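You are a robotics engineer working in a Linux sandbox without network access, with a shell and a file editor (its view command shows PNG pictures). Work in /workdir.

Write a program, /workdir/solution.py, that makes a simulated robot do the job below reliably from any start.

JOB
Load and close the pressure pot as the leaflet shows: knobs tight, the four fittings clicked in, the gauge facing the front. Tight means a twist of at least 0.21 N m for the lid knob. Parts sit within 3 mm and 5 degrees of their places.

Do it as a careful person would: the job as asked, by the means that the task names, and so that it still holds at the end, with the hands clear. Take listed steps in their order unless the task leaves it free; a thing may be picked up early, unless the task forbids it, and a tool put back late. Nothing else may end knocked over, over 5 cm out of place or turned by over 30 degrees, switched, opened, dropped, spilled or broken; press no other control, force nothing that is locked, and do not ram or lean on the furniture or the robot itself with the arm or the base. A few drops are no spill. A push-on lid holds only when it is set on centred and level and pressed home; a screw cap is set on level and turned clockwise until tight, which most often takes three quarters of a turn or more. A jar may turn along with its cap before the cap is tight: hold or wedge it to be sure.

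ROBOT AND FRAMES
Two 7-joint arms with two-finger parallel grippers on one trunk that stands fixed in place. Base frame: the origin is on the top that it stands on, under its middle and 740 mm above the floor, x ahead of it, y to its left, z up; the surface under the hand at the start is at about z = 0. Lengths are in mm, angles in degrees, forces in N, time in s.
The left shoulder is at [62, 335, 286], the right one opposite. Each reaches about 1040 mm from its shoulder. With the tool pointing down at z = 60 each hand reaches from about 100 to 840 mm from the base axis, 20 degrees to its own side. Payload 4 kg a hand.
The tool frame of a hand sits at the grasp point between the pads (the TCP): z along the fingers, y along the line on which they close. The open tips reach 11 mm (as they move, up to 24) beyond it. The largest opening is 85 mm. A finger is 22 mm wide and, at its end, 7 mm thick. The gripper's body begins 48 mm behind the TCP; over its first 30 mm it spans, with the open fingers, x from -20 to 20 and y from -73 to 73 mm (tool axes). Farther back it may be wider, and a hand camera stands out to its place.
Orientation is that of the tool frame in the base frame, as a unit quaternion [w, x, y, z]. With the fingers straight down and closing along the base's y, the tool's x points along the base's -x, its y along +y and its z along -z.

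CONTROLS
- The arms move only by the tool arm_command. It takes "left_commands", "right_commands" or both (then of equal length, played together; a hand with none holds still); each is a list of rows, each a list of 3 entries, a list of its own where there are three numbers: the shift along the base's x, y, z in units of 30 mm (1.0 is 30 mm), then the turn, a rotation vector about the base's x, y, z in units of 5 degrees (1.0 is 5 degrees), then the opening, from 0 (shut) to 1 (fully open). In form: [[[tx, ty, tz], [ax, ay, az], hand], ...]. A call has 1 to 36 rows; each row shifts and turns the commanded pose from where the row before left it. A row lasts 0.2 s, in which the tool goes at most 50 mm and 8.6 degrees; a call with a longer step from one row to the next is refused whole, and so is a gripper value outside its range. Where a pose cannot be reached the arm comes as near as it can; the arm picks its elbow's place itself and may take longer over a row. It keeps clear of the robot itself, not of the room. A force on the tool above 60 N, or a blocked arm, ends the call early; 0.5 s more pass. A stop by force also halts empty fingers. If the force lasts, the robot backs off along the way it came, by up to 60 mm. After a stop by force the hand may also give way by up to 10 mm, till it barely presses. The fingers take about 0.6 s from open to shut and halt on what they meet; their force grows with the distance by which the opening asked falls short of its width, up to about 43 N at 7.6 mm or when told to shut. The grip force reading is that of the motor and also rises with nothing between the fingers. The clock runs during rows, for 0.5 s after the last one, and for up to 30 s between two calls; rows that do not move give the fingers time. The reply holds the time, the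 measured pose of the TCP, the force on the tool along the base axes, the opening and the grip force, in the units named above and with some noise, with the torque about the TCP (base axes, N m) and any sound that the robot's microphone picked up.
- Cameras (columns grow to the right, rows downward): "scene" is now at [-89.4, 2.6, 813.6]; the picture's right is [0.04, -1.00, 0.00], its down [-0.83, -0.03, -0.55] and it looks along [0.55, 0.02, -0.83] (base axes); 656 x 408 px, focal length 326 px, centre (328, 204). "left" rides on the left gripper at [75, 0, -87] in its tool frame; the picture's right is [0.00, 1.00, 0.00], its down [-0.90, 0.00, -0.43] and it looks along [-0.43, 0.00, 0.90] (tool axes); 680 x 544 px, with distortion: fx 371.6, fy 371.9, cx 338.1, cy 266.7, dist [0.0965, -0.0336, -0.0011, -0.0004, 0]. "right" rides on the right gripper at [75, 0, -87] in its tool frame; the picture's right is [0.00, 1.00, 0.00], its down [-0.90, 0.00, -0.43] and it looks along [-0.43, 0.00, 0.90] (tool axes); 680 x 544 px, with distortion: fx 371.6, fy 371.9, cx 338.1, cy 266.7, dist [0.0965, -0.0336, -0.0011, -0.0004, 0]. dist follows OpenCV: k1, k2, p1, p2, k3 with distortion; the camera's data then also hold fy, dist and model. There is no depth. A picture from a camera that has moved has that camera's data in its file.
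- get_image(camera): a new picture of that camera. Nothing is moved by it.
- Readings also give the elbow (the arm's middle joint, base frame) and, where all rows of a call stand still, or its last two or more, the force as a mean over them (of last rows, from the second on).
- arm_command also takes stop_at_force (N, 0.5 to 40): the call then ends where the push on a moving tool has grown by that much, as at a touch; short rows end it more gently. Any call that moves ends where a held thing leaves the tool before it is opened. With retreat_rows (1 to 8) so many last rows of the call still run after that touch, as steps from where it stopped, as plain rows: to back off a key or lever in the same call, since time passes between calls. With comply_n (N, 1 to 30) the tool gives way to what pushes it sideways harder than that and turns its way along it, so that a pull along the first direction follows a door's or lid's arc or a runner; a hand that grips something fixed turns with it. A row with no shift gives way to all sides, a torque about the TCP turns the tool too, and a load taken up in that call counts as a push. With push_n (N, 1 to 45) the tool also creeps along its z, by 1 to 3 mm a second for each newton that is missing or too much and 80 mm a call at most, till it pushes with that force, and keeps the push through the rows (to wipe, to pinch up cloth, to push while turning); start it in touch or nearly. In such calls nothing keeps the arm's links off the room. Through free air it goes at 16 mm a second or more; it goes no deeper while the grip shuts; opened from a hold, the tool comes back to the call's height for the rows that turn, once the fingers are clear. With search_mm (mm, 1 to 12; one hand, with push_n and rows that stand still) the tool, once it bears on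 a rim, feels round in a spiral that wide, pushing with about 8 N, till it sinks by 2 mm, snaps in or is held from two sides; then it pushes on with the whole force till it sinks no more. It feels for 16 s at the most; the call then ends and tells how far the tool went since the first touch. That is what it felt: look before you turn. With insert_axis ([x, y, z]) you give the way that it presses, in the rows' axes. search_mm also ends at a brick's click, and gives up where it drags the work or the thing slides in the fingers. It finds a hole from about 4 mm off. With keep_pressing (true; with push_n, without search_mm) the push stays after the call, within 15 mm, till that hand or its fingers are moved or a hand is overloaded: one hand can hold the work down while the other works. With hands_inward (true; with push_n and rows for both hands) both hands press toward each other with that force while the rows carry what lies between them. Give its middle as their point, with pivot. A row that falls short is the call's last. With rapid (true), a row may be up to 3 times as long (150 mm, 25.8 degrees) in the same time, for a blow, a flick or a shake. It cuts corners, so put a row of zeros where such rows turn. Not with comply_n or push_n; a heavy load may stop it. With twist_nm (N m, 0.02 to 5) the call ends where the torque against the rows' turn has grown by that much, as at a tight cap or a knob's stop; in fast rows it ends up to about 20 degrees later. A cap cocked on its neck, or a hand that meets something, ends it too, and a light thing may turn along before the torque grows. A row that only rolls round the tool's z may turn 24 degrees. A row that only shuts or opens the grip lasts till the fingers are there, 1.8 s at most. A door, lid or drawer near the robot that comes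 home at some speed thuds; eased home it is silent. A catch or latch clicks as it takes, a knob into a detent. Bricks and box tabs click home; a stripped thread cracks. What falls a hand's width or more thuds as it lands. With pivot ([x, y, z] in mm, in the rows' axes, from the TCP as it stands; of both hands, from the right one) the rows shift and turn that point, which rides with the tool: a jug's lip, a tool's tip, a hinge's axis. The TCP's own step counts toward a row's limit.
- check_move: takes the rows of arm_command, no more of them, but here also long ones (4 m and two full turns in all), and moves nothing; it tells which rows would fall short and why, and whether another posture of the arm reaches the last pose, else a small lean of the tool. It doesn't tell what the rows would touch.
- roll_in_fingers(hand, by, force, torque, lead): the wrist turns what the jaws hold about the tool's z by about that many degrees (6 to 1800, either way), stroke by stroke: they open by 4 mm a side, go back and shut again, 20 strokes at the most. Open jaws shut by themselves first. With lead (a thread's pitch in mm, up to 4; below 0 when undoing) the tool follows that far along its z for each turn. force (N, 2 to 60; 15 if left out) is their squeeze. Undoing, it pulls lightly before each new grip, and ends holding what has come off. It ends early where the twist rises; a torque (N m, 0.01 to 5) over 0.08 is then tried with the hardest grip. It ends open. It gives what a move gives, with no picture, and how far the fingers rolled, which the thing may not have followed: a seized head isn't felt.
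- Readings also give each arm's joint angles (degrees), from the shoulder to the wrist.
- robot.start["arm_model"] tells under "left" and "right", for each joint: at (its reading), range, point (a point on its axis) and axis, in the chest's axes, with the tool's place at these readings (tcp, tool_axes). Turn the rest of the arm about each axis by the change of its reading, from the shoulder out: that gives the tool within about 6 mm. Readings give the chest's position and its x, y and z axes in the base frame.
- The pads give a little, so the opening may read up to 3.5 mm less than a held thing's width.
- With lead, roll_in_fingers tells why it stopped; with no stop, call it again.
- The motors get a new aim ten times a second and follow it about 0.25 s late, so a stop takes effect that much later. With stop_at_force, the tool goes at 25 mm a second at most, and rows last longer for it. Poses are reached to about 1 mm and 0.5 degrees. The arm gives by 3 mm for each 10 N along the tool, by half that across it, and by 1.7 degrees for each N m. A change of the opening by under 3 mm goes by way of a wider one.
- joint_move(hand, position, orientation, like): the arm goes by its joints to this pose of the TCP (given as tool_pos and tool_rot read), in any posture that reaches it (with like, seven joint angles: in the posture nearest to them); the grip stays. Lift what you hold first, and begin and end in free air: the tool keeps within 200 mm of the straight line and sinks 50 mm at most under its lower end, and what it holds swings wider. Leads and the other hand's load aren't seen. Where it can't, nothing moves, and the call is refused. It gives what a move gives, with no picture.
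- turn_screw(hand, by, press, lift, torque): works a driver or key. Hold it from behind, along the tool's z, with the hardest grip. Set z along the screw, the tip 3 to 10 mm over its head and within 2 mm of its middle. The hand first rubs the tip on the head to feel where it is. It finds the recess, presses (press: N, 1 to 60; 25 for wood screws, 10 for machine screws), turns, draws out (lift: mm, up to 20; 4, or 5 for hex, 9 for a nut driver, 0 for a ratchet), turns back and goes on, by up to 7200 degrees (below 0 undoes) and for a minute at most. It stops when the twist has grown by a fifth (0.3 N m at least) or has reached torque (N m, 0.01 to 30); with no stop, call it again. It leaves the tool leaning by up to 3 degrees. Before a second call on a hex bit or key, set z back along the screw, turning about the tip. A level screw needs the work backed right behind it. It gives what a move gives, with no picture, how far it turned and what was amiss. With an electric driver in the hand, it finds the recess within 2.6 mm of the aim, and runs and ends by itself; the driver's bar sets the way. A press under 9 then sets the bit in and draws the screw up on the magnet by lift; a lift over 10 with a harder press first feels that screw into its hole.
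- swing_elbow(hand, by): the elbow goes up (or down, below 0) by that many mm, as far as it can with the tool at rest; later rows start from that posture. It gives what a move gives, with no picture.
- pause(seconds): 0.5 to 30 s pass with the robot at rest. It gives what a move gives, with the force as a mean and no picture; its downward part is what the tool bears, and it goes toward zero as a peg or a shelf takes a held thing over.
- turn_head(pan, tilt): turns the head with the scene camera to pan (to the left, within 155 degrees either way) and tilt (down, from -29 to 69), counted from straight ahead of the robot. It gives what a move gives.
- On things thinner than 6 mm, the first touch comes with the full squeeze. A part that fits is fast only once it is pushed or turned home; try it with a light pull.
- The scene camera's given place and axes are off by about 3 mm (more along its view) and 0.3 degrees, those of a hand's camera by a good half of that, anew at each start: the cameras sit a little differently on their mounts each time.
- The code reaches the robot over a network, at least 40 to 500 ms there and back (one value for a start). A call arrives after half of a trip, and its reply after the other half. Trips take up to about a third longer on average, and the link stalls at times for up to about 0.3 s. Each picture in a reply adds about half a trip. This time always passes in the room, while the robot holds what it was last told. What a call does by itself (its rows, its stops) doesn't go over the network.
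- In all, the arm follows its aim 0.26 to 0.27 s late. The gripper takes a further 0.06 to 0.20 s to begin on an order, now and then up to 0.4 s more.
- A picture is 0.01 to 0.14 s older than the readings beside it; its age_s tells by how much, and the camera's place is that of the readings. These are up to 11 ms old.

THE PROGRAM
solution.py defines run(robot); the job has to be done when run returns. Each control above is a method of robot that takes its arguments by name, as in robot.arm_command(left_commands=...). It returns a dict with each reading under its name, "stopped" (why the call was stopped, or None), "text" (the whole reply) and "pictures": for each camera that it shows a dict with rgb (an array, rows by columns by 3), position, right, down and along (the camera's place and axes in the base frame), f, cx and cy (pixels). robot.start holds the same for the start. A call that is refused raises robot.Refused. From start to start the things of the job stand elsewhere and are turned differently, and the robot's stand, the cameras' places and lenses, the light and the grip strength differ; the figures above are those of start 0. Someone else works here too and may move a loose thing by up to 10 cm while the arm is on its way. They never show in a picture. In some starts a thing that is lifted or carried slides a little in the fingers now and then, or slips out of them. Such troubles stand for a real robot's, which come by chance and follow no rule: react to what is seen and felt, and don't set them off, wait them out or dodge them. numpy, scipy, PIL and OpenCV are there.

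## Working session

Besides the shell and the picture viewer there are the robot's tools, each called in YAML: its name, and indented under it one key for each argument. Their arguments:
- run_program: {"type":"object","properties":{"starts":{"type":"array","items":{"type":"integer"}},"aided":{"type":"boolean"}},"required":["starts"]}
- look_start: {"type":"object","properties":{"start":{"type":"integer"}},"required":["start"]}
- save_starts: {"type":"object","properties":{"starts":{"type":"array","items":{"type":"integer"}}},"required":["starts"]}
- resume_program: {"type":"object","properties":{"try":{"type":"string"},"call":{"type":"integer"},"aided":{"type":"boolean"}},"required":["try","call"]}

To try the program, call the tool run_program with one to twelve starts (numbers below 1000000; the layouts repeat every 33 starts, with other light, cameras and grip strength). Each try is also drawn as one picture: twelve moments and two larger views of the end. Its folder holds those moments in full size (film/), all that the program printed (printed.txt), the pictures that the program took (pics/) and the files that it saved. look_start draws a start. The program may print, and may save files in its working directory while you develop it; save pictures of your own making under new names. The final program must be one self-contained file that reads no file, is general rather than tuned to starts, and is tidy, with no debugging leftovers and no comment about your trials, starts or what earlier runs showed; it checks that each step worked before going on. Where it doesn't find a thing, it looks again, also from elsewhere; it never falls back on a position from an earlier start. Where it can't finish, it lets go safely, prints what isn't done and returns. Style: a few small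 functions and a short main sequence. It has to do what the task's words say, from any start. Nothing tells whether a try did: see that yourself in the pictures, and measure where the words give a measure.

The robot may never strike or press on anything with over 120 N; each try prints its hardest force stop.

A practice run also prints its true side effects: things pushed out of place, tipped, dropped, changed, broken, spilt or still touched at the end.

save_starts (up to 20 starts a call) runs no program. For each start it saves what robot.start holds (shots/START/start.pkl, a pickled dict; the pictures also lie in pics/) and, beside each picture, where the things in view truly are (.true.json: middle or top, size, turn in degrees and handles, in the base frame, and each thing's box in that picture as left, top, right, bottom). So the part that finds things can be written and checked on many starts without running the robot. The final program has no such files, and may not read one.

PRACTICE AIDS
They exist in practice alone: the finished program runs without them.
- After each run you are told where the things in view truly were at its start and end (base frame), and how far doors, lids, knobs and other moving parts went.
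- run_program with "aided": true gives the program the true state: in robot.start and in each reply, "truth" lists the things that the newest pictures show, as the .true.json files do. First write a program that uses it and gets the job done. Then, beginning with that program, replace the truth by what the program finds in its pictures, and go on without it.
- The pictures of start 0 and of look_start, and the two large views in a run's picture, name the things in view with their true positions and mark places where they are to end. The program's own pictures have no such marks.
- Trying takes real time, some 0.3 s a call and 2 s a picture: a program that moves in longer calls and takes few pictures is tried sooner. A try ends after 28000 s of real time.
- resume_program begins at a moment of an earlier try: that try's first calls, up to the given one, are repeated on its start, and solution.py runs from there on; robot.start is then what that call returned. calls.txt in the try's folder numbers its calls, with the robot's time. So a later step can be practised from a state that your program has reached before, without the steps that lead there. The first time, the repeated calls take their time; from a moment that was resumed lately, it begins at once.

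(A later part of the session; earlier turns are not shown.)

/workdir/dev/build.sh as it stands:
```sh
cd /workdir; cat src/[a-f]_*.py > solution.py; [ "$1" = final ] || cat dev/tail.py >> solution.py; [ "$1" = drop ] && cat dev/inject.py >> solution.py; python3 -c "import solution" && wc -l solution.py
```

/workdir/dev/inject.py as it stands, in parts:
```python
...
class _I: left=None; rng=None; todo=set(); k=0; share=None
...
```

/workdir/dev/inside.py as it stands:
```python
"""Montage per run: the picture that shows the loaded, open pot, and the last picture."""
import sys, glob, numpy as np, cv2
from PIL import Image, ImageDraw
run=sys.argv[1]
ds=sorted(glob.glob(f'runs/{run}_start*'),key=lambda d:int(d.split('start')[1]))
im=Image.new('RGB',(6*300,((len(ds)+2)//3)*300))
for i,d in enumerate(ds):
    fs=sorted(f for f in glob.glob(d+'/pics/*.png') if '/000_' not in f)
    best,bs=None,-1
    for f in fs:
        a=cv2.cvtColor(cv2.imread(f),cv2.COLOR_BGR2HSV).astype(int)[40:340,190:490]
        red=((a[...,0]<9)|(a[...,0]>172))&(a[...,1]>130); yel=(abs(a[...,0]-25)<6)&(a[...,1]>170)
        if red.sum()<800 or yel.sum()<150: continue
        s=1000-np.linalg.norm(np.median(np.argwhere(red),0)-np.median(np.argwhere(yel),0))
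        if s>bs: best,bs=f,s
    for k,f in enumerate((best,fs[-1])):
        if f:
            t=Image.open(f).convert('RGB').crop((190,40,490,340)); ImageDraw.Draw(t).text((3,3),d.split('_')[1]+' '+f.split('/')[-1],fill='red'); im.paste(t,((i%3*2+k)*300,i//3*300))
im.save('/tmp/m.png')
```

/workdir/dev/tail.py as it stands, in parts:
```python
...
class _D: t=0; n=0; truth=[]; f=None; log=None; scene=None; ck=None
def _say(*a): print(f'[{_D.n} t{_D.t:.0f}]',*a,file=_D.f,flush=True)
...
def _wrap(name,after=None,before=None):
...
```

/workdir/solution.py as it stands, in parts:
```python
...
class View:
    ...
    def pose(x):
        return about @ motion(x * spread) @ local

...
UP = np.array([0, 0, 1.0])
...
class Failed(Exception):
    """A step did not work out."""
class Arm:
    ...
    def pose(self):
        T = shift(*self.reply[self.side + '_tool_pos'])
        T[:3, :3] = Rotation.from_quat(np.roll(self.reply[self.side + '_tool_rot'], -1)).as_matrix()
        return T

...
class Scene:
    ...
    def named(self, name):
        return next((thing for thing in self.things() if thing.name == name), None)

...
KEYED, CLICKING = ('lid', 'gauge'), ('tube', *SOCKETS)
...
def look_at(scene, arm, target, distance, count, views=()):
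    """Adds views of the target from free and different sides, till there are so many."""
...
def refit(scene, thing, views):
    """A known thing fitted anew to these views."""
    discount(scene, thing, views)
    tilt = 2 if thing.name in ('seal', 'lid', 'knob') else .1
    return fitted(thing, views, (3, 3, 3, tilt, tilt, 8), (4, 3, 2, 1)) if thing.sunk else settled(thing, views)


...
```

run_program:
  starts: [93,94,95,96,97,98,99,100,101,125,1027,40004]

```text
start 93: the program ran to its end; ended at 1799 s after 746 calls; force stops 0; side effects: none; picture: runs/030_start93/film.png
truly, at the start (base frame, mm): sealant bottle middle [547.0, -43.0, 57.0], turned 103.0 degrees; neck strainer middle [289.0, 472.0, 48.0], turned 40.0 degrees; lid seal middle [421.0, 232.0, 16.0], turned -83.0 degrees; pot lid middle [196.0, -145.0, 25.0], turned -111.0 degrees; lid knob middle [236.0, 142.0, 12.0], turned 136.0 degrees; lid knob middle [266.0, 57.0, 12.0], turned -105.0 degrees; lid knob middle [350.0, -40.0, 12.0], turned -51.0 degrees; dip tube middle [559.0, 336.0, 90.0], turned -129.0 degrees; pressure gauge middle [474.0, -74.0, 34.0], turned 160.0 degrees; safety valve middle [443.0, -310.0, 24.0], turned 167.0 degrees; air regulator middle [574.0, 67.0, 26.0], turned 81.0 degrees; fittings rack middle [448.0, -174.0, 13.0], turned -103.0 degrees; tube stand middle [559.0, 336.0, 70.0], turned -129.0 degrees; strainer rack middle [340.0, 405.0, 43.0], turned -90.0 degrees; seal rest middle [421.0, 232.0, 6.0], turned -83.0 degrees; lid rest middle [316.0, -139.0, 6.0], turned -93.0 degrees
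truly, at the end (base frame, mm): pot lid middle [407.0, 71.0, 154.0], turned -90.0 degrees; lid knob middle [447.0, 143.0, 154.0], turned 125.0 degrees; lid knob middle [447.0, -3.0, 154.0], turned -178.0 degrees; lid knob middle [342.0, 70.0, 154.0], turned 163.0 degrees; dip tube middle [419.0, 71.0, 123.0], turned -60.0 degrees; pressure gauge middle [460.0, 71.0, 179.0], turned -90.0 degrees; safety valve middle [396.0, 38.0, 169.0], turned -73.0 degrees; air regulator middle [396.0, 104.0, 171.0], turned -114.0 degrees; strainer rack middle [340.0, 405.0, 43.0], turned -90.0 degrees
the fingers did not close on the knob; trying again
the tube slipped out of the fingers; trying again
the regulator slipped out of the fingers; trying again

start 94: the program ran to its end; ended at 1549 s after 628 calls; force stops 0; side effects: none; picture: runs/030_start94/film.png
truly, at the start (base frame, mm): sealant bottle middle [424.0, 188.0, 57.0], turned 60.0 degrees; neck strainer middle [175.0, 197.0, 48.0], turned 91.0 degrees; lid seal middle [270.0, 55.0, 16.0], turned -74.0 degrees; pot lid middle [306.0, -462.0, 27.0], turned -53.0 degrees; lid knob middle [202.0, -158.0, 12.0], turned -28.0 degrees; lid knob middle [377.0, -238.0, 12.0], turned -86.0 degrees; lid knob middle [243.0, -246.0, 12.0], turned -79.0 degrees; dip tube middle [515.0, 28.0, 90.0], turned -123.0 degrees; pressure gauge middle [471.0, -254.0, 34.0], turned 73.0 degrees; safety valve middle [279.0, -326.0, 24.0], turned 17.0 degrees; air regulator middle [333.0, -186.0, 26.0], turned -28.0 degrees; tube stand middle [515.0, 28.0, 70.0], turned -123.0 degrees; fittings rack middle [485.0, -370.0, 13.0], turned -90.0 degrees; leaflet middle [638.0, -356.0, 133.0], turned -89.0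 degrees; lid rest middle [264.0, -388.0, 6.0], turned -63.0 degrees; strainer rack middle [340.0, 205.0, 43.0], turned -90.0 degrees
truly, at the end (base frame, mm): pot lid middle [407.0, -130.0, 154.0], turned -90.0 degrees; lid knob middle [447.0, -57.0, 154.0], turned -115.0 degrees; lid knob middle [342.0, -130.0, 154.0], turned 170.0 degrees; lid knob middle [447.0, -203.0, 154.0], turned -54.0 degrees; dip tube middle [419.0, -130.0, 123.0], turned -130.0 degrees; pressure gauge middle [460.0, -130.0, 179.0], turned -90.0 degrees; safety valve middle [396.0, -163.0, 169.0], turned -169.0 degrees; air regulator middle [397.0, -97.0, 171.0], turned -173.0 degrees; lid rest middle [264.0, -388.0, 6.0], turned -63.0 degrees

start 95: the program ran to its end; ended at 1477 s after 686 calls; force stops 0; side effects: none; picture: runs/030_start95/film.png
truly, at the start (base frame, mm): sealant bottle middle [271.0, 96.0, 57.0], turned 54.0 degrees; neck strainer middle [166.0, 172.0, 48.0], turned -140.0 degrees; lid seal middle [186.0, -14.0, 16.0], turned -36.0 degrees; pot lid middle [391.0, -445.0, 27.0], turned -15.0 degrees; lid knob middle [201.0, -189.0, 12.0], turned -10.0 degrees; lid knob middle [267.0, -92.0, 12.0], turned -10.0 degrees; lid knob middle [424.0, -220.0, 12.0], turned 122.0 degrees; dip tube middle [237.0, 228.0, 90.0], turned -37.0 degrees; pressure gauge middle [494.0, -170.0, 34.0], turned -6.0 degrees; safety valve middle [666.0, -198.0, 24.0], turned 145.0 degrees; air regulator middle [723.0, -282.0, 26.0], turned -65.0 degrees; leaflet middle [702.0, -7.0, 133.0], turned -43.0 degrees; lid rest middle [436.0, -364.0, 6.0], turned -79.0 degrees; fittings rack middle [605.0, -201.0, 13.0], turned -45.0 degrees
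truly, at the end (base frame, mm): pot lid middle [380.0, -86.0, 154.0], turned -45.0 degrees; lid knob middle [460.0, -111.0, 154.0], turned -13.0 degrees; lid knob middle [334.0, -133.0, 154.0], turned -30.0 degrees; lid knob middle [356.0, -7.0, 154.0], turned 47.0 degrees; dip tube middle [389.0, -77.0, 123.0], turned 88.0 degrees; pressure gauge middle [418.0, -48.0, 179.0], turned -45.0 degrees; safety valve middle [396.0, -117.0, 169.0], turned -150.0 degrees; air regulator middle [349.0, -70.0, 171.0], turned -24.0 degrees

start 96: the program ran to its end; ended at 1791 s after 690 calls; force stops 0; side effects: none; picture: runs/030_start96/film.png
truly, at the start (base frame, mm): sealant bottle middle [447.0, 155.0, 57.0], turned -36.0 degrees; neck strainer middle [130.0, -106.0, 48.0], turned -175.0 degrees; lid seal middle [340.0, -110.0, 16.0], turned 1.0 degrees; pot lid middle [764.0, -245.0, 30.0], turned -66.0 degrees; lid knob middle [456.0, -98.0, 12.0], turned 54.0 degrees; lid knob middle [533.0, -89.0, 12.0], turned -13.0 degrees; lid knob middle [547.0, -189.0, 12.0], turned 19.0 degrees; dip tube middle [207.0, 63.0, 90.0], turned 1.0 degrees; pressure gauge middle [634.0, -114.0, 11.0], turned 57.0 degrees; safety valve middle [763.0, 146.0, 24.0], turned -141.0 degrees; air regulator middle [894.0, 46.0, 26.0], turned 25.0 degrees; seal rest middle [340.0, -110.0, 6.0], turned 1.0 degrees; tube stand middle [207.0, 63.0, 70.0], turned 1.0 degrees; leaflet middle [735.0, 280.0, 133.0], turned -1.0 degrees; strainer rack middle [195.0, -60.0, 43.0], turned 0.0 degrees; fittings rack middle [728.0, -25.0, 13.0], turned -32.0 degrees
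truly, at the end (base frame, mm): lid seal middle [530.0, 20.0, 131.0], turned -84.0 degrees; pot lid middle [530.0, 8.0, 154.0], turned 0.0 degrees; lid knob middle [457.0, 47.0, 154.0], turned -84.0 degrees; lid knob middle [530.0, -58.0, 154.0], turned -40.0 degrees; lid knob middle [603.0, 47.0, 154.0], turned -25.0 degrees; dip tube middle [530.0, 21.0, 123.0], turned 32.0 degrees; pressure gauge middle [530.0, 62.0, 179.0], turned 0.0 degrees; safety valve middle [563.0, -2.0, 169.0], turned 171.0 degrees; air regulator middle [497.0, -2.0, 171.0], turned 80.0 degrees
the bottle slipped out of the fingers; trying again

start 97: the program ran to its end; ended at 2034 s after 742 calls; force stops 0; side effects: none; picture: runs/030_start97/film.png
truly, at the start (base frame, mm): sealant bottle middle [465.0, 191.0, 57.0], turned -31.0 degrees; neck strainer middle [162.0, 364.0, 48.0], turned 28.0 degrees; lid seal middle [192.0, 221.0, 16.0], turned -92.0 degrees; pot lid middle [258.0, -223.0, 31.0], turned 24.0 degrees; lid knob middle [299.0, 140.0, 12.0], turned 99.0 degrees; lid knob middle [320.0, -68.0, 12.0], turned -80.0 degrees; lid knob middle [234.0, -28.0, 12.0], turned -143.0 degrees; dip tube middle [403.0, 332.0, 90.0], turned -70.0 degrees; pressure gauge middle [529.0, -159.0, 18.0], turned 16.0 degrees; safety valve middle [364.0, -359.0, 24.0], turned -92.0 degrees; air regulator middle [518.0, -197.0, 26.0], turned -160.0 degrees; tube stand middle [403.0, 332.0, 70.0], turned -70.0 degrees; strainer rack middle [290.0, 355.0, 43.0], turned -90.0 degrees; lid rest middle [275.0, -204.0, 6.0], turned -90.0 degrees; fittings rack middle [471.0, -224.0, 13.0], turned -90.0 degrees; leaflet middle [650.0, -200.0, 133.0], turned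 -90.0 degrees
truly, at the end (base frame, mm): pot lid middle [357.0, 20.0, 154.0], turned -90.0 degrees; lid knob middle [397.0, 93.0, 154.0], turned 67.0 degrees; lid knob middle [397.0, -53.0, 154.0], turned -121.0 degrees; lid knob middle [292.0, 20.0, 154.0], turned 166.0 degrees; dip tube middle [370.0, 20.0, 123.0], turned 89.0 degrees; pressure gauge middle [411.0, 20.0, 179.0], turned -89.0 degrees; safety valve middle [347.0, -13.0, 169.0], turned 80.0 degrees; air regulator middle [347.0, 53.0, 171.0], turned 60.0 degrees; strainer rack middle [290.0, 355.0, 43.0], turned -90.0 degrees; tube stand middle [403.0, 332.0, 70.0], turned -70.0 degrees
the tube slipped out of the fingers; trying again
the tube slipped out of the fingers; trying again
the tube slipped out of the fingers; trying again

start 98: the program ran to its end; ended at 1434 s after 620 calls; force stops 0; side effects: none; picture: runs/030_start98/film.png
truly, at the start (base frame, mm): sealant bottle middle [563.0, 112.0, 57.0], turned -159.0 degrees; neck strainer middle [504.0, 447.0, 48.0], turned 149.0 degrees; lid seal middle [384.0, 283.0, 16.0], turned -76.0 degrees; pot lid middle [216.0, -168.0, 25.0], turned -174.0 degrees; lid knob middle [345.0, 150.0, 12.0], turned -57.0 degrees; lid knob middle [267.0, 120.0, 12.0], turned -57.0 degrees; lid knob middle [193.0, 101.0, 12.0], turned -139.0 degrees; dip tube middle [585.0, 238.0, 90.0], turned -129.0 degrees; pressure gauge middle [389.0, -128.0, 34.0], turned -146.0 degrees; safety valve middle [499.0, -174.0, 24.0], turned -145.0 degrees; air regulator middle [329.0, -32.0, 26.0], turned -88.0 degrees; seal rest middle [384.0, 283.0, 6.0], turned -76.0 degrees; strainer rack middle [340.0, 405.0, 43.0], turned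 -90.0 degrees; lid rest middle [321.0, -175.0, 6.0], turned -100.0 degrees; fittings rack middle [536.0, -164.0, 13.0], turned -76.0 degrees
truly, at the end (base frame, mm): pot lid middle [407.0, 69.0, 154.0], turned -90.0 degrees; lid knob middle [342.0, 70.0, 154.0], turned -74.0 degrees; lid knob middle [447.0, 143.0, 154.0], turned -60.0 degrees; lid knob middle [447.0, -3.0, 154.0], turned -59.0 degrees; dip tube middle [420.0, 69.0, 123.0], turned -57.0 degrees; pressure gauge middle [461.0, 69.0, 179.0], turned -90.0 degrees; safety valve middle [397.0, 36.0, 169.0], turned -103.0 degrees; air regulator middle [397.0, 102.0, 171.0], turned -18.0 degrees; strainer rack middle [340.0, 405.0, 43.0], turned -90.0 degrees

start 99: the program ran to its end; ended at 1660 s after 677 calls; force stops 0; side effects: none; picture: runs/030_start99/film.png
truly, at the start (base frame, mm): sealant bottle middle [627.0, 275.0, 57.0], turned 41.0 degrees; neck strainer middle [353.0, 336.0, 50.0], turned 161.0 degrees; lid seal middle [281.0, 193.0, 16.0], turned -90.0 degrees; pot lid middle [294.0, -287.0, 31.0], turned 178.0 degrees; lid knob middle [255.0, 85.0, 12.0], turned 12.0 degrees; lid knob middle [333.0, -108.0, 12.0], turned 6.0 degrees; lid knob middle [297.0, -28.0, 12.0], turned -56.0 degrees; dip tube middle [456.0, 200.0, 90.0], turned -58.0 degrees; pressure gauge middle [515.0, -150.0, 34.0], turned 129.0 degrees; safety valve middle [536.0, 44.0, 24.0], turned 148.0 degrees; air regulator middle [565.0, -288.0, 26.0], turned -21.0 degrees; tube stand middle [456.0, 200.0, 70.0], turned -58.0 degrees; strainer rack middle [396.0, 315.0, 43.0], turned -78.0 degrees; seal rest middle [281.0, 193.0, 6.0], turned -90.0 degrees; fittings rack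 middle [485.0, -270.0, 13.0], turned -90.0 degrees; leaflet middle [697.0, -237.0, 133.0], turned -90.0 degrees
truly, at the end (base frame, mm): lid seal middle [420.0, -30.0, 131.0], turned -122.0 degrees; pot lid middle [407.0, -31.0, 154.0], turned -90.0 degrees; lid knob middle [447.0, 43.0, 154.0], turned -54.0 degrees; lid knob middle [447.0, -103.0, 154.0], turned -69.0 degrees; lid knob middle [342.0, -30.0, 154.0], turned -91.0 degrees; dip tube middle [419.0, -31.0, 123.0], turned 10.0 degrees; pressure gauge middle [460.0, -31.0, 179.0], turned -90.0 degrees; safety valve middle [396.0, -64.0, 169.0], turned 28.0 degrees; air regulator middle [396.0, 2.0, 171.0], turned 10.0 degrees; strainer rack middle [396.0, 315.0, 43.0], turned -78.0 degrees
the fingers did not close on the knob; trying again

start 100: the program ran to its end; ended at 1680 s after 621 calls; force stops 0; side effects: none; picture: runs/030_start100/film.png
truly, at the start (base frame, mm): sealant bottle middle [569.0, 335.0, 57.0], turned 175.0 degrees; neck strainer middle [477.0, 203.0, 48.0], turned -151.0 degrees; lid seal middle [339.0, 249.0, 16.0], turned -76.0 degrees; pot lid middle [296.0, -197.0, 30.0], turned 61.0 degrees; lid knob middle [333.0, 123.0, 12.0], turned -104.0 degrees; lid knob middle [267.0, 130.0, 12.0], turned -115.0 degrees; lid knob middle [237.0, 40.0, 12.0], turned 73.0 degrees; dip tube middle [429.0, 407.0, 90.0], turned -70.0 degrees; pressure gauge middle [432.0, -43.0, 34.0], turned 157.0 degrees; safety valve middle [335.0, 45.0, 24.0], turned -158.0 degrees; air regulator middle [542.0, -246.0, 26.0], turned -177.0 degrees; fittings rack middle [485.0, -170.0, 13.0], turned -90.0 degrees; leaflet middle [683.0, -81.0, 133.0], turned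 -86.0 degrees; lid rest middle [309.0, -152.0, 6.0], turned -111.0 degrees; seal rest middle [339.0, 249.0, 6.0], turned -76.0 degrees; strainer rack middle [340.0, 405.0, 43.0], turned -90.0 degrees
truly, at the end (base frame, mm): pot lid middle [407.0, 69.0, 154.0], turned -90.0 degrees; lid knob middle [342.0, 70.0, 154.0], turned -138.0 degrees; lid knob middle [447.0, 143.0, 154.0], turned -53.0 degrees; lid knob middle [447.0, -3.0, 154.0], turned 178.0 degrees; dip tube middle [419.0, 69.0, 123.0], turned -124.0 degrees; pressure gauge middle [460.0, 69.0, 179.0], turned -90.0 degrees; safety valve middle [396.0, 36.0, 169.0], turned -144.0 degrees; air regulator middle [396.0, 102.0, 171.0], turned 153.0 degrees; strainer rack middle [340.0, 405.0, 43.0], turned -90.0 degrees; tube stand middle [429.0, 407.0, 70.0], turned -70.0 degrees

start 101: the program ran to its end; ended at 1448 s after 616 calls; force stops 0; side effects: none; picture: runs/030_start101/film.png
truly, at the start (base frame, mm): sealant bottle middle [513.0, 173.0, 57.0], turned -24.0 degrees; neck strainer middle [598.0, 419.0, 48.0], turned 15.0 degrees; lid seal middle [257.0, 270.0, 16.0], turned -117.0 degrees; pot lid middle [196.0, -135.0, 27.0], turned 84.0 degrees; lid knob middle [265.0, 138.0, 12.0], turned -100.0 degrees; lid knob middle [235.0, 77.0, 12.0], turned -74.0 degrees; lid knob middle [222.0, -5.0, 12.0], turned -102.0 degrees; dip tube middle [485.0, 290.0, 90.0], turned -96.0 degrees; pressure gauge middle [408.0, -93.0, 34.0], turned -130.0 degrees; safety valve middle [351.0, -267.0, 24.0], turned -165.0 degrees; air regulator middle [561.0, -81.0, 26.0], turned -117.0 degrees; tube stand middle [485.0, 290.0, 70.0], turned -96.0 degrees; strainer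 rack middle [340.0, 405.0, 43.0], turned -90.0 degrees; lid rest middle [288.0, -146.0, 6.0], turned -86.0 degrees; fittings rack middle [457.0, -185.0, 13.0], turned -73.0 degrees; seal rest middle [257.0, 270.0, 6.0], turned -117.0 degrees
truly, at the end (base frame, mm): pot lid middle [408.0, 70.0, 154.0], turned -90.0 degrees; lid knob middle [342.0, 70.0, 154.0], turned -16.0 degrees; lid knob middle [447.0, 143.0, 154.0], turned -55.0 degrees; lid knob middle [447.0, -3.0, 154.0], turned 70.0 degrees; dip tube middle [420.0, 70.0, 123.0], turned -123.0 degrees; pressure gauge middle [461.0, 70.0, 179.0], turned -90.0 degrees; safety valve middle [397.0, 37.0, 169.0], turned -169.0 degrees; air regulator middle [397.0, 103.0, 171.0], turned -33.0 degrees; strainer rack middle [340.0, 405.0, 43.0], turned -90.0 degrees

start 125: the program ran to its end; ended at 1597 s after 663 calls; force stops 0; side effects: none; picture: runs/030_start125/film.png
truly, at the start (base frame, mm): sealant bottle middle [452.0, 196.0, 57.0], turned -113.0 degrees; neck strainer middle [549.0, 170.0, 48.0], turned -8.0 degrees; lid seal middle [249.0, 261.0, 16.0], turned -119.0 degrees; pot lid middle [274.0, -173.0, 31.0], turned -132.0 degrees; lid knob middle [334.0, 7.0, 12.0], turned -74.0 degrees; lid knob middle [232.0, 51.0, 12.0], turned 79.0 degrees; lid knob middle [243.0, -20.0, 12.0], turned -78.0 degrees; dip tube middle [467.0, 404.0, 90.0], turned -115.0 degrees; pressure gauge middle [299.0, -28.0, 11.0], turned -22.0 degrees; safety valve middle [520.0, 68.0, 24.0], turned 11.0 degrees; air regulator middle [566.0, -210.0, 26.0], turned 93.0 degrees; fittings rack middle [481.0, -174.0, 13.0], turned -108.0 degrees; strainer rack middle [340.0,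 405.0, 43.0], turned -90.0 degrees; lid rest middle [326.0, -188.0, 6.0], turned -111.0 degrees; tube stand middle [467.0, 404.0, 70.0], turned -115.0 degrees; seal rest middle [249.0, 261.0, 6.0], turned -119.0 degrees
truly, at the end (base frame, mm): pot lid middle [407.0, 69.0, 154.0], turned -90.0 degrees; lid knob middle [342.0, 70.0, 154.0], turned -136.0 degrees; lid knob middle [447.0, 143.0, 154.0], turned -175.0 degrees; lid knob middle [447.0, -3.0, 154.0], turned 9.0 degrees; dip tube middle [419.0, 69.0, 123.0], turned -53.0 degrees; pressure gauge middle [460.0, 69.0, 179.0], turned -92.0 degrees; safety valve middle [396.0, 36.0, 169.0], turned -129.0 degrees; air regulator middle [396.0, 102.0, 171.0], turned 88.0 degrees; strainer rack middle [340.0, 405.0, 43.0], turned -90.0 degrees; tube stand middle [467.0, 404.0, 70.0], turned -115.0 degrees

start 1027: the program ran to its end; ended at 1636 s after 667 calls; force stops 0; side effects: none; picture: runs/030_start1027/film.png
truly, at the start (base frame, mm): sealant bottle middle [491.0, 406.0, 57.0], turned 165.0 degrees; neck strainer middle [150.0, 374.0, 48.0], turned 39.0 degrees; lid seal middle [308.0, 330.0, 16.0], turned -105.0 degrees; pot lid middle [243.0, -191.0, 27.0], turned -137.0 degrees; lid knob middle [270.0, 147.0, 12.0], turned -78.0 degrees; lid knob middle [344.0, -9.0, 12.0], turned -128.0 degrees; lid knob middle [275.0, 36.0, 12.0], turned -154.0 degrees; dip tube middle [465.0, 313.0, 90.0], turned -111.0 degrees; pressure gauge middle [432.0, -5.0, 34.0], turned -42.0 degrees; safety valve middle [226.0, 11.0, 24.0], turned 84.0 degrees; air regulator middle [508.0, -196.0, 26.0], turned -131.0 degrees; tube stand middle [465.0, 313.0, 70.0], turned -111.0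 degrees; seal rest middle [308.0, 330.0, 6.0], turned -105.0 degrees; strainer rack middle [290.0, 455.0, 43.0], turned -90.0 degrees; fittings rack middle [435.0, -120.0, 13.0], turned -90.0 degrees; lid rest middle [242.0, -98.0, 6.0], turned -82.0 degrees
truly, at the end (base frame, mm): pot lid middle [358.0, 119.0, 154.0], turned -90.0 degrees; lid knob middle [292.0, 120.0, 154.0], turned -72.0 degrees; lid knob middle [397.0, 193.0, 154.0], turned 6.0 degrees; lid knob middle [397.0, 47.0, 154.0], turned -177.0 degrees; dip tube middle [371.0, 119.0, 123.0], turned 154.0 degrees; pressure gauge middle [412.0, 119.0, 179.0], turned -90.0 degrees; safety valve middle [348.0, 86.0, 169.0], turned 86.0 degrees; air regulator middle [348.0, 152.0, 171.0], turned -14.0 degrees; strainer rack middle [290.0, 455.0, 43.0], turned -90.0 degrees; seal rest middle [308.0, 330.0, 6.0], turned -105.0 degrees
the fingers did not close on the knob; trying again

start 40004: the program ran to its end; ended at 1663 s after 643 calls; force stops 0; side effects: none; picture: runs/030_start40004/film.png
truly, at the start (base frame, mm): sealant bottle middle [443.0, 313.0, 57.0], turned -116.0 degrees; neck strainer middle [547.0, 389.0, 48.0], turned 167.0 degrees; lid seal middle [301.0, 319.0, 16.0], turned -82.0 degrees; pot lid middle [283.0, -134.0, 31.0], turned -171.0 degrees; lid knob middle [192.0, 97.0, 12.0], turned 168.0 degrees; lid knob middle [239.0, 186.0, 12.0], turned -117.0 degrees; lid knob middle [270.0, 16.0, 12.0], turned -117.0 degrees; dip tube middle [459.0, 425.0, 90.0], turned -86.0 degrees; pressure gauge middle [269.0, 59.0, 17.0], turned -144.0 degrees; safety valve middle [557.0, -115.0, 24.0], turned 104.0 degrees; air regulator middle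 [421.0, -125.0, 12.0], turned -48.0 degrees; tube stand middle [459.0, 425.0, 70.0], turned -86.0 degrees; strainer rack middle [340.0, 455.0, 43.0], turned -90.0 degrees; fittings rack middle [466.0, -59.0, 13.0], turned -76.0 degrees; leaflet middle [687.0, -114.0, 133.0], turned -89.0 degrees; seal rest middle [301.0, 319.0, 6.0], turned -82.0 degrees
truly, at the end (base frame, mm): pot lid middle [407.0, 120.0, 154.0], turned -90.0 degrees; lid knob middle [447.0, 47.0, 154.0], turned -120.0 degrees; lid knob middle [342.0, 120.0, 154.0], turned -65.0 degrees; lid knob middle [447.0, 193.0, 154.0], turned -177.0 degrees; dip tube middle [419.0, 120.0, 123.0], turned -171.0 degrees; pressure gauge middle [460.0, 120.0, 179.0], turned -90.0 degrees; safety valve middle [396.0, 87.0, 169.0], turned 160.0 degrees; air regulator middle [396.0, 153.0, 171.0], turned 65.0 degrees; strainer rack middle [340.0, 455.0, 43.0], turned -90.0 degrees; tube stand middle [459.0, 425.0, 70.0], turned -86.0 degrees
the tube slipped out of the fingers; trying again
```

```bash
cd /workdir; rm -rf src_v26; cp -r src src_v26; cp solution.py dev/final_v26.py; python3 dev/inside.py 030
```

```text
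(no output)
```

View /tmp/m.png

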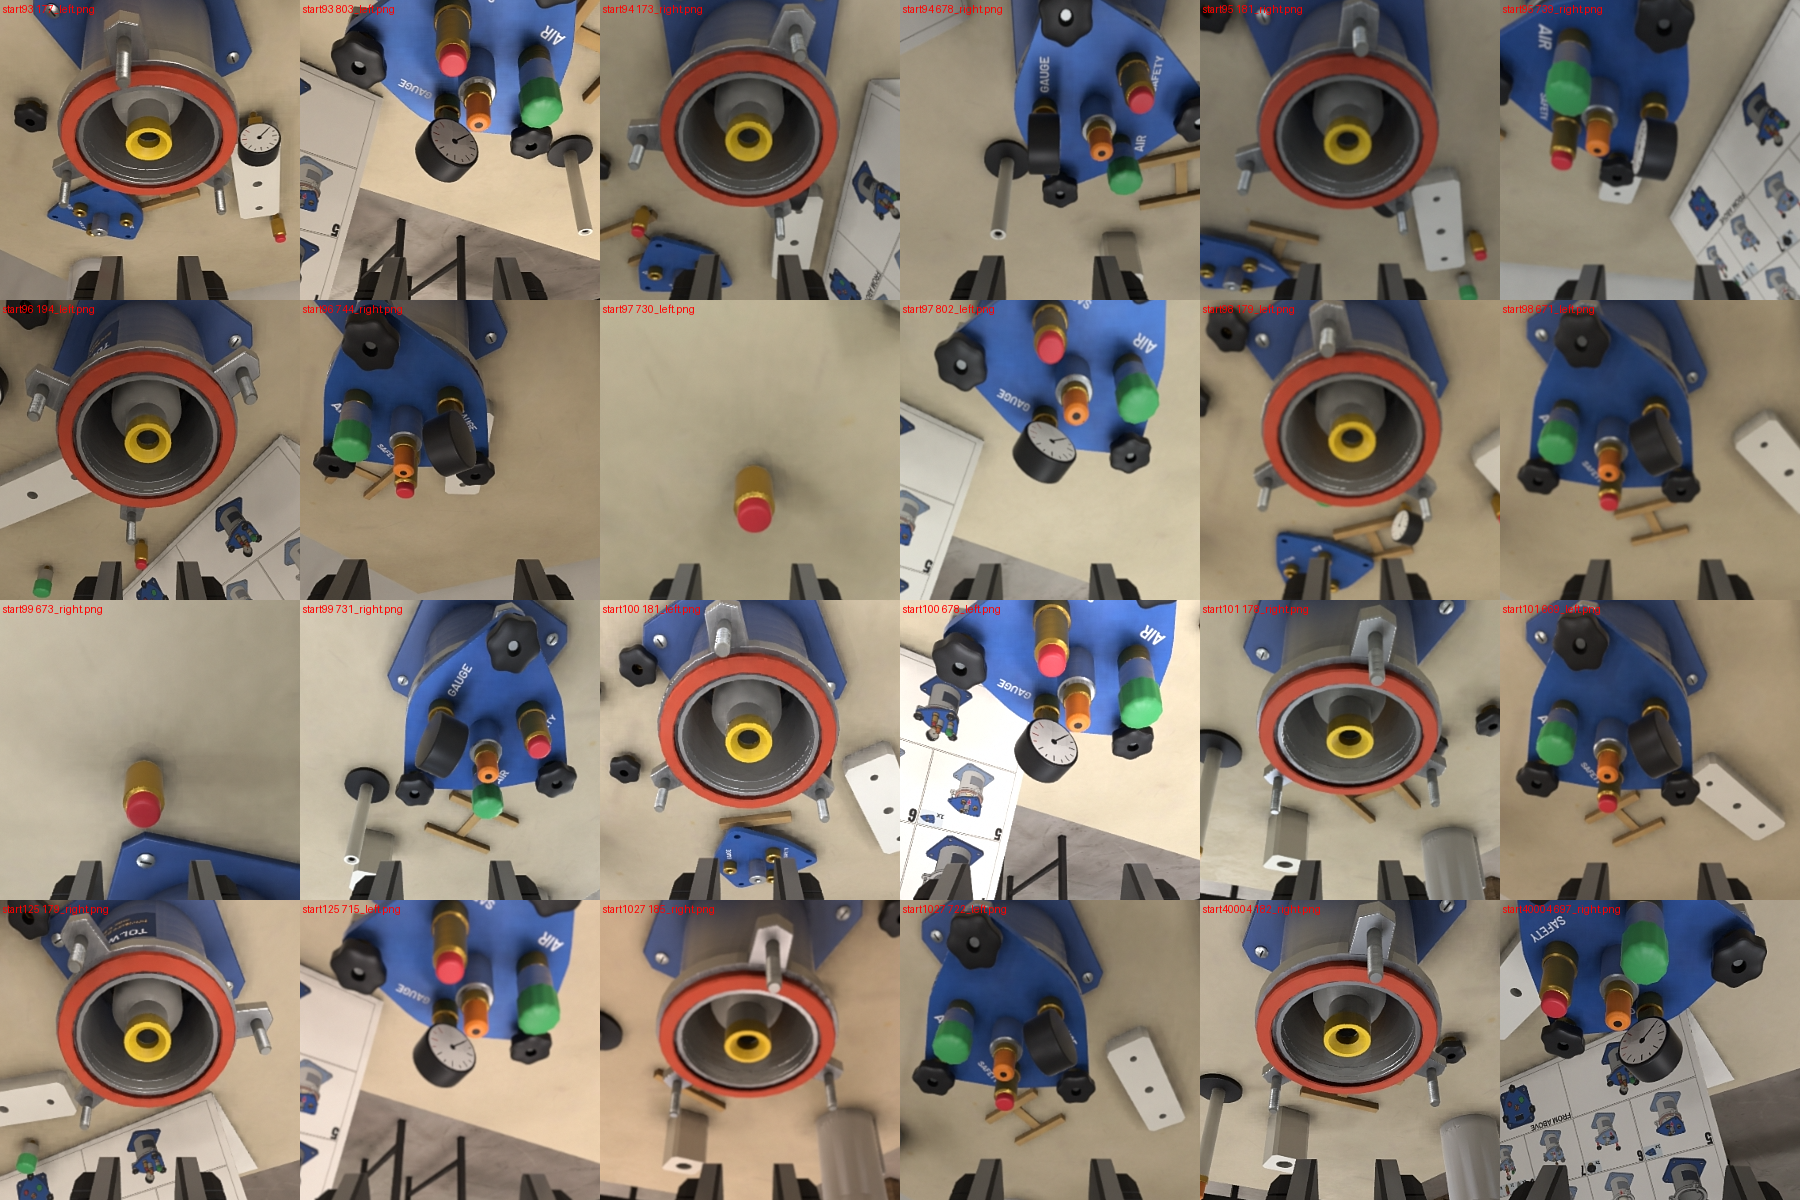

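```bash
cd /workdir; sed -i 's/    for f in fs:$/    for f in fs[:len(fs)*2\/\/3]:/' dev/inside.py; python3 - <<'E'
from PIL import Image, ImageDraw
import glob
def P(s): return sorted(f for f in glob.glob(f'runs/030_start{s}/pics/*.png') if '/000_' not in f)
n=lambda f:int(f.split('/')[-1][:3])
sel=[f for f in P(97) if 175<n(f)<192][:1]+[f for f in P(99) if 172<n(f)<190][:1]+[f for f in P(97) if 520<n(f)<690]
print([n(f) for f in sel])
im=Image.new('RGB',(6*320,((len(sel)+5)//6)*256))
for i,f in enumerate(sel):
    t=Image.open(f).convert('RGB').resize((320,256)); ImageDraw.Draw(t).text((3,3),f[14:],fill='red'); im.paste(t,(i%6*320,i//6*256))
im.save('/tmp/m.png')
E
sed -n 485,640p runs/030_start97/calls.txt | awk '{printf "%s %s %s | ", $1,$2,substr($4,1,3)} NR%12==0{print ""}'
```

```text
[184, 174, 540, 542, 544, 549, 551, 554, 568, 570, 573, 578, 582, 587, 599, 603, 608, 612, 616, 620, 625, 640, 645, 648, 655, 678, 680, 683, 687]
485 1306.1 get | 486 1315.6 joi | 487 1316.0 get | 488 1319.5 joi | 489 1319.9 get | 490 1327.1 joi | 491 1333.4 joi | 492 1337.4 joi | 493 1337.8 get | 494 1346.2 joi | 495 1346.6 get | 496 1349.5 arm | 
497 1359.9 joi | 498 1360.3 get | 499 1362.3 arm | 500 1365.8 arm | 501 1368.0 arm | 502 1369.5 arm | 503 1371.2 arm | 504 1372.7 arm | 505 1374.1 arm | 506 1377.9 arm | 507 1380.3 arm | 508 1381.9 arm | 
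509 1384.8 joi | 510 1386.4 arm | 511 1389.4 joi | 512 1389.8 get | 513 1397.3 joi | 514 1397.7 get | 515 1402.2 joi | 516 1403.7 arm | 517 1404.1 get | 518 1406.0 arm | 519 1411.2 joi | 520 1412.8 arm | 
521 1413.2 get | 522 1415.0 arm | 523 1419.1 joi | 524 1420.7 arm | 525 1421.2 get | 526 1425.5 arm | 527 1427.2 arm | 528 1439.1 joi | 529 1441.2 arm | 530 1441.8 get | 531 1443.8 arm | 532 1447.3 arm | 
533 1449.2 arm | 534 1450.8 arm | 535 1452.3 arm | 536 1454.2 arm | 537 1456.7 arm | 538 1458.4 arm | 539 1461.8 arm | 540 1465.7 joi | 541 1467.2 arm | 542 1467.7 get | 543 1469.5 arm | 544 1475.6 joi | 
545 1477.3 arm | 546 1477.8 get | 547 1479.7 arm | 548 1483.9 joi | 549 1485.5 arm | 550 1486.0 get | 551 1489.5 arm | 552 1491.4 joi | 553 1492.9 arm | 554 1493.3 get | 555 1495.2 arm | 556 1503.8 joi | 
557 1505.4 arm | 558 1505.9 get | 559 1507.7 arm | 560 1513.3 joi | 561 1514.8 arm | 562 1515.3 get | 563 1518.4 arm | 564 1520.0 arm | 565 1521.3 joi | 566 1523.5 arm | 567 1523.9 get | 568 1526.0 arm | 
569 1529.8 arm | 570 1531.7 arm | 571 1533.4 arm | 572 1534.9 arm | 573 1536.4 arm | 574 1538.1 arm | 575 1540.5 arm | 576 1543.7 arm | 577 1545.2 arm | 578 1549.3 joi | 579 1552.7 joi | 580 1555.5 joi | 
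581 1558.6 joi | 582 1559.1 get | 583 1561.0 arm | 584 1573.0 joi | 585 1574.6 arm | 586 1575.0 get | 587 1576.9 arm | 588 1579.1 joi | 589 1579.5 get | 590 1582.6 arm | 591 1589.8 joi | 592 1596.9 joi | 
593 1600.6 joi | 594 1604.2 joi | 595 1606.2 arm | 596 1606.7 get | 597 1608.7 arm | 598 1612.2 arm | 599 1614.1 arm | 600 1615.7 arm | 601 1617.2 arm | 602 1618.8 arm | 603 1620.3 arm | 604 1622.0 arm | 
605 1624.5 arm | 606 1627.4 arm | 607 1634.5 joi | 608 1636.3 arm | 609 1639.5 arm | 610 1641.0 arm | 611 1642.6 arm | 612 1644.2 arm | 613 1652.3 arm | 614 1654.2 arm | 615 1655.8 arm | 616 1657.9 arm | 
617 1663.2 joi | 618 1663.6 get | 619 1673.7 joi | 620 1674.1 get | 621 1679.6 joi | 622 1681.2 arm | 623 1681.6 get | 624 1683.6 arm | 625 1695.3 joi | 626 1697.1 arm | 627 1697.5 get | 628 1700.6 arm | 
629 1702.3 arm | 630 1714.1 joi | 631 1716.3 arm | 632 1716.7 get | 633 1718.8 arm | 634 1722.3 arm | 635 1724.2 arm | 636 1726.0 arm | 637 1727.5 arm | 638 1729.0 arm | 639 1730.5 arm | 640 1732.3 arm | 
```

View /tmp/m.png

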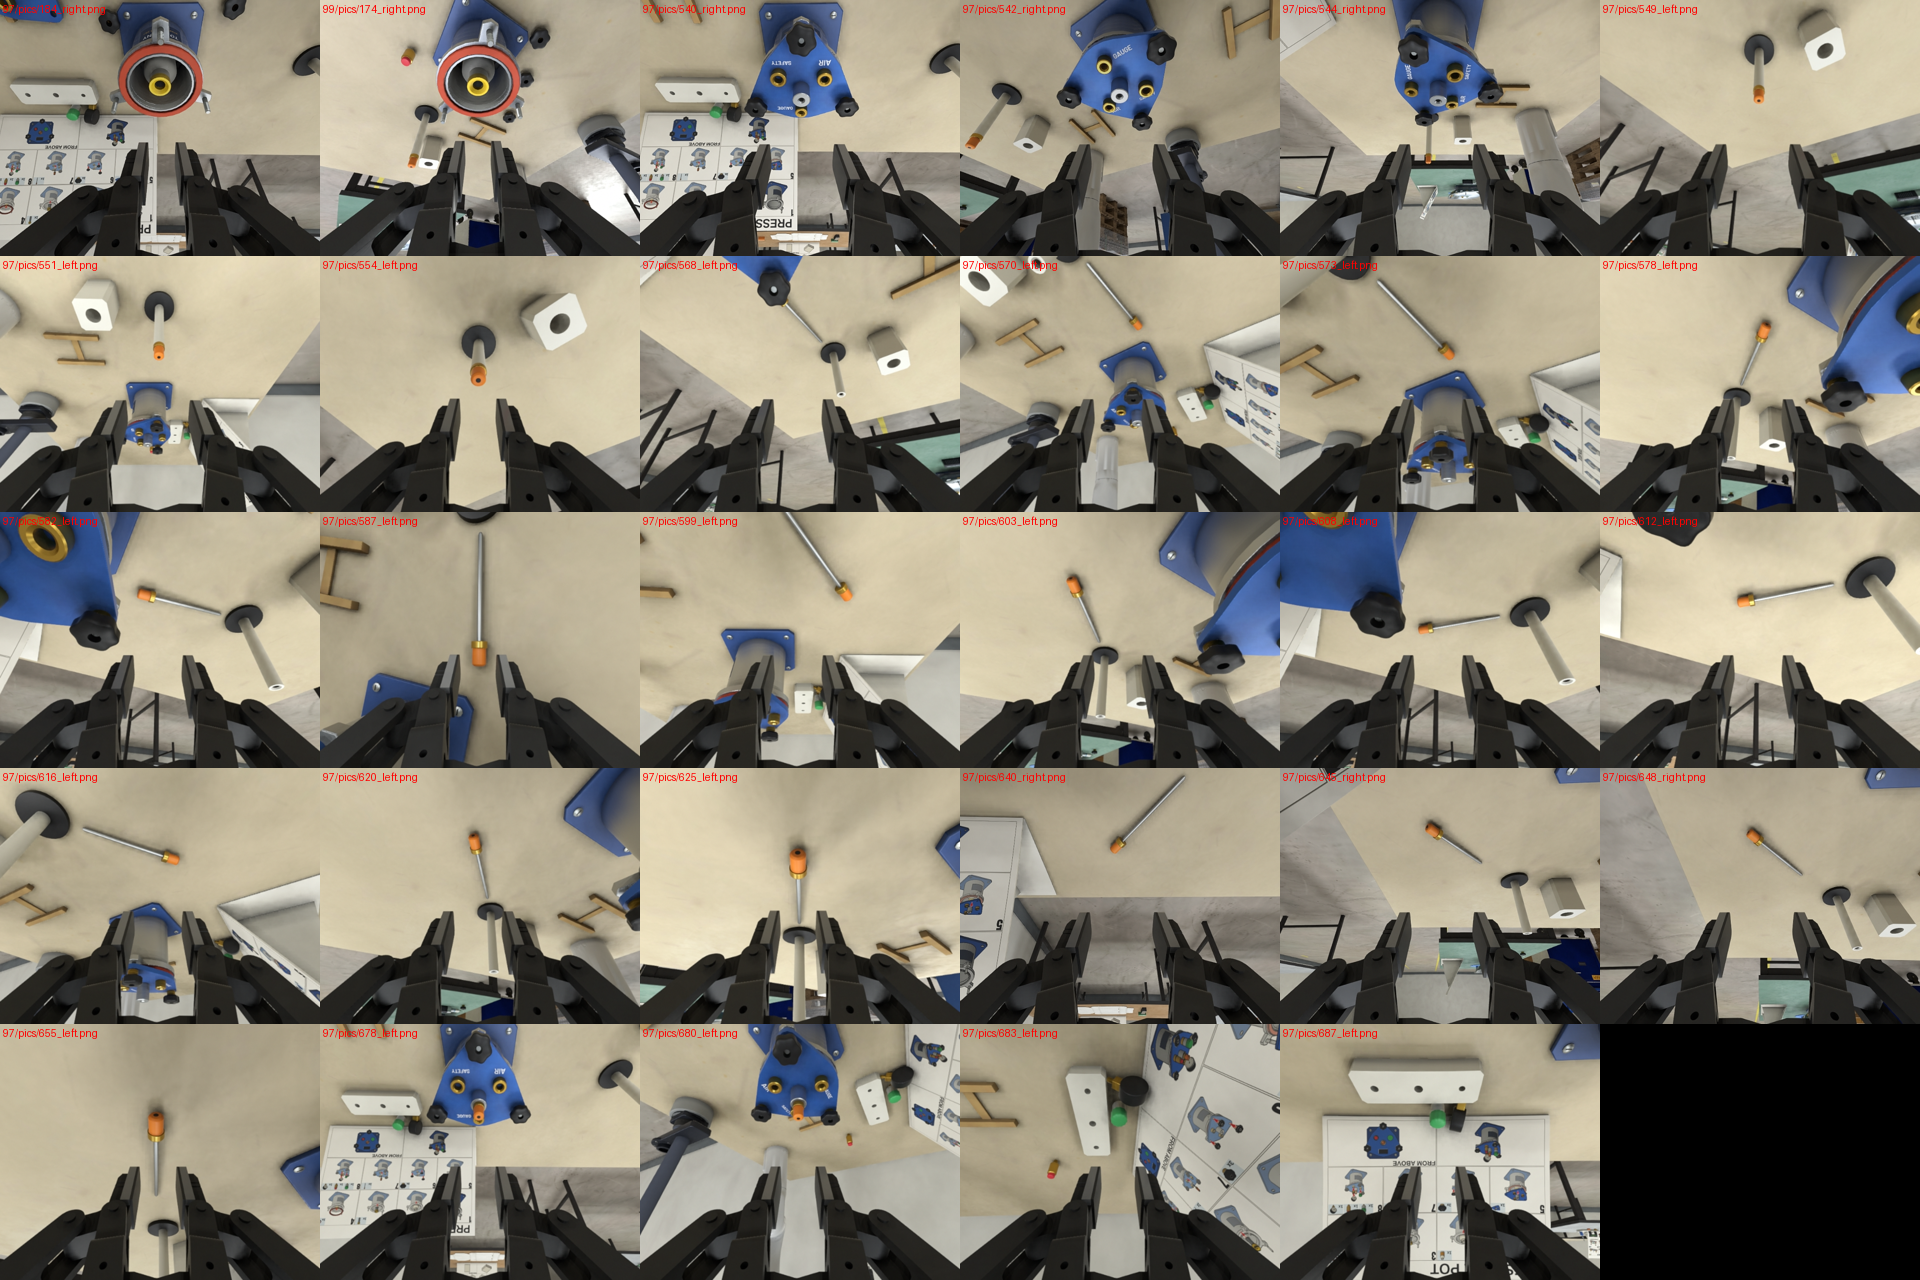

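```bash
cd /workdir; cat > dev/short2.py <<'E'
_inst0=_inst
def tighten_knobs(scene):
    lid = scene.named('lid'); lid.pose = refit(scene, lid, look_at(scene, scene.busy, lid.centre, 280, 3)).pose
def install(sc,n,*a):
    if n=='knob': return
    if _I.rng is None: _I.rng=np.random.default_rng(int(abs(sc.named('pot').pose[0,3])*1e4))
    _I.left=int(_I.rng.integers(1,3)) if n in CLICKING else None; _I.k=0; _I.n0=_D.n
    try: _inst0(sc,n,*a)
    except (Failed,TimeoutError) as e:
        if n not in CLICKING: raise Failed(str(e))
        print('GAVE UP',n,e)
    finally: _I.left=_I.share=None
_ov=search_widely
def search_widely(*a):
    _I.k+=1
    if _I.k>1: raise TimeoutError('practice budget used up')
    return _ov(*a)
_lo=locate
def locate(*a,**k):
    if _D.n-_I.n0>200: raise TimeoutError('practice budget used up')
    return _lo(*a,**k)
_wrap('detour',lambda r,*a:r and _say('DETOUR',[p[:3,3].round() for p in (a[1],*r,a[2])]))
E
bash dev/build.sh drop; cat dev/short2.py >> solution.py; python3 -c "import solution"
```

```text
1585 solution.py
```

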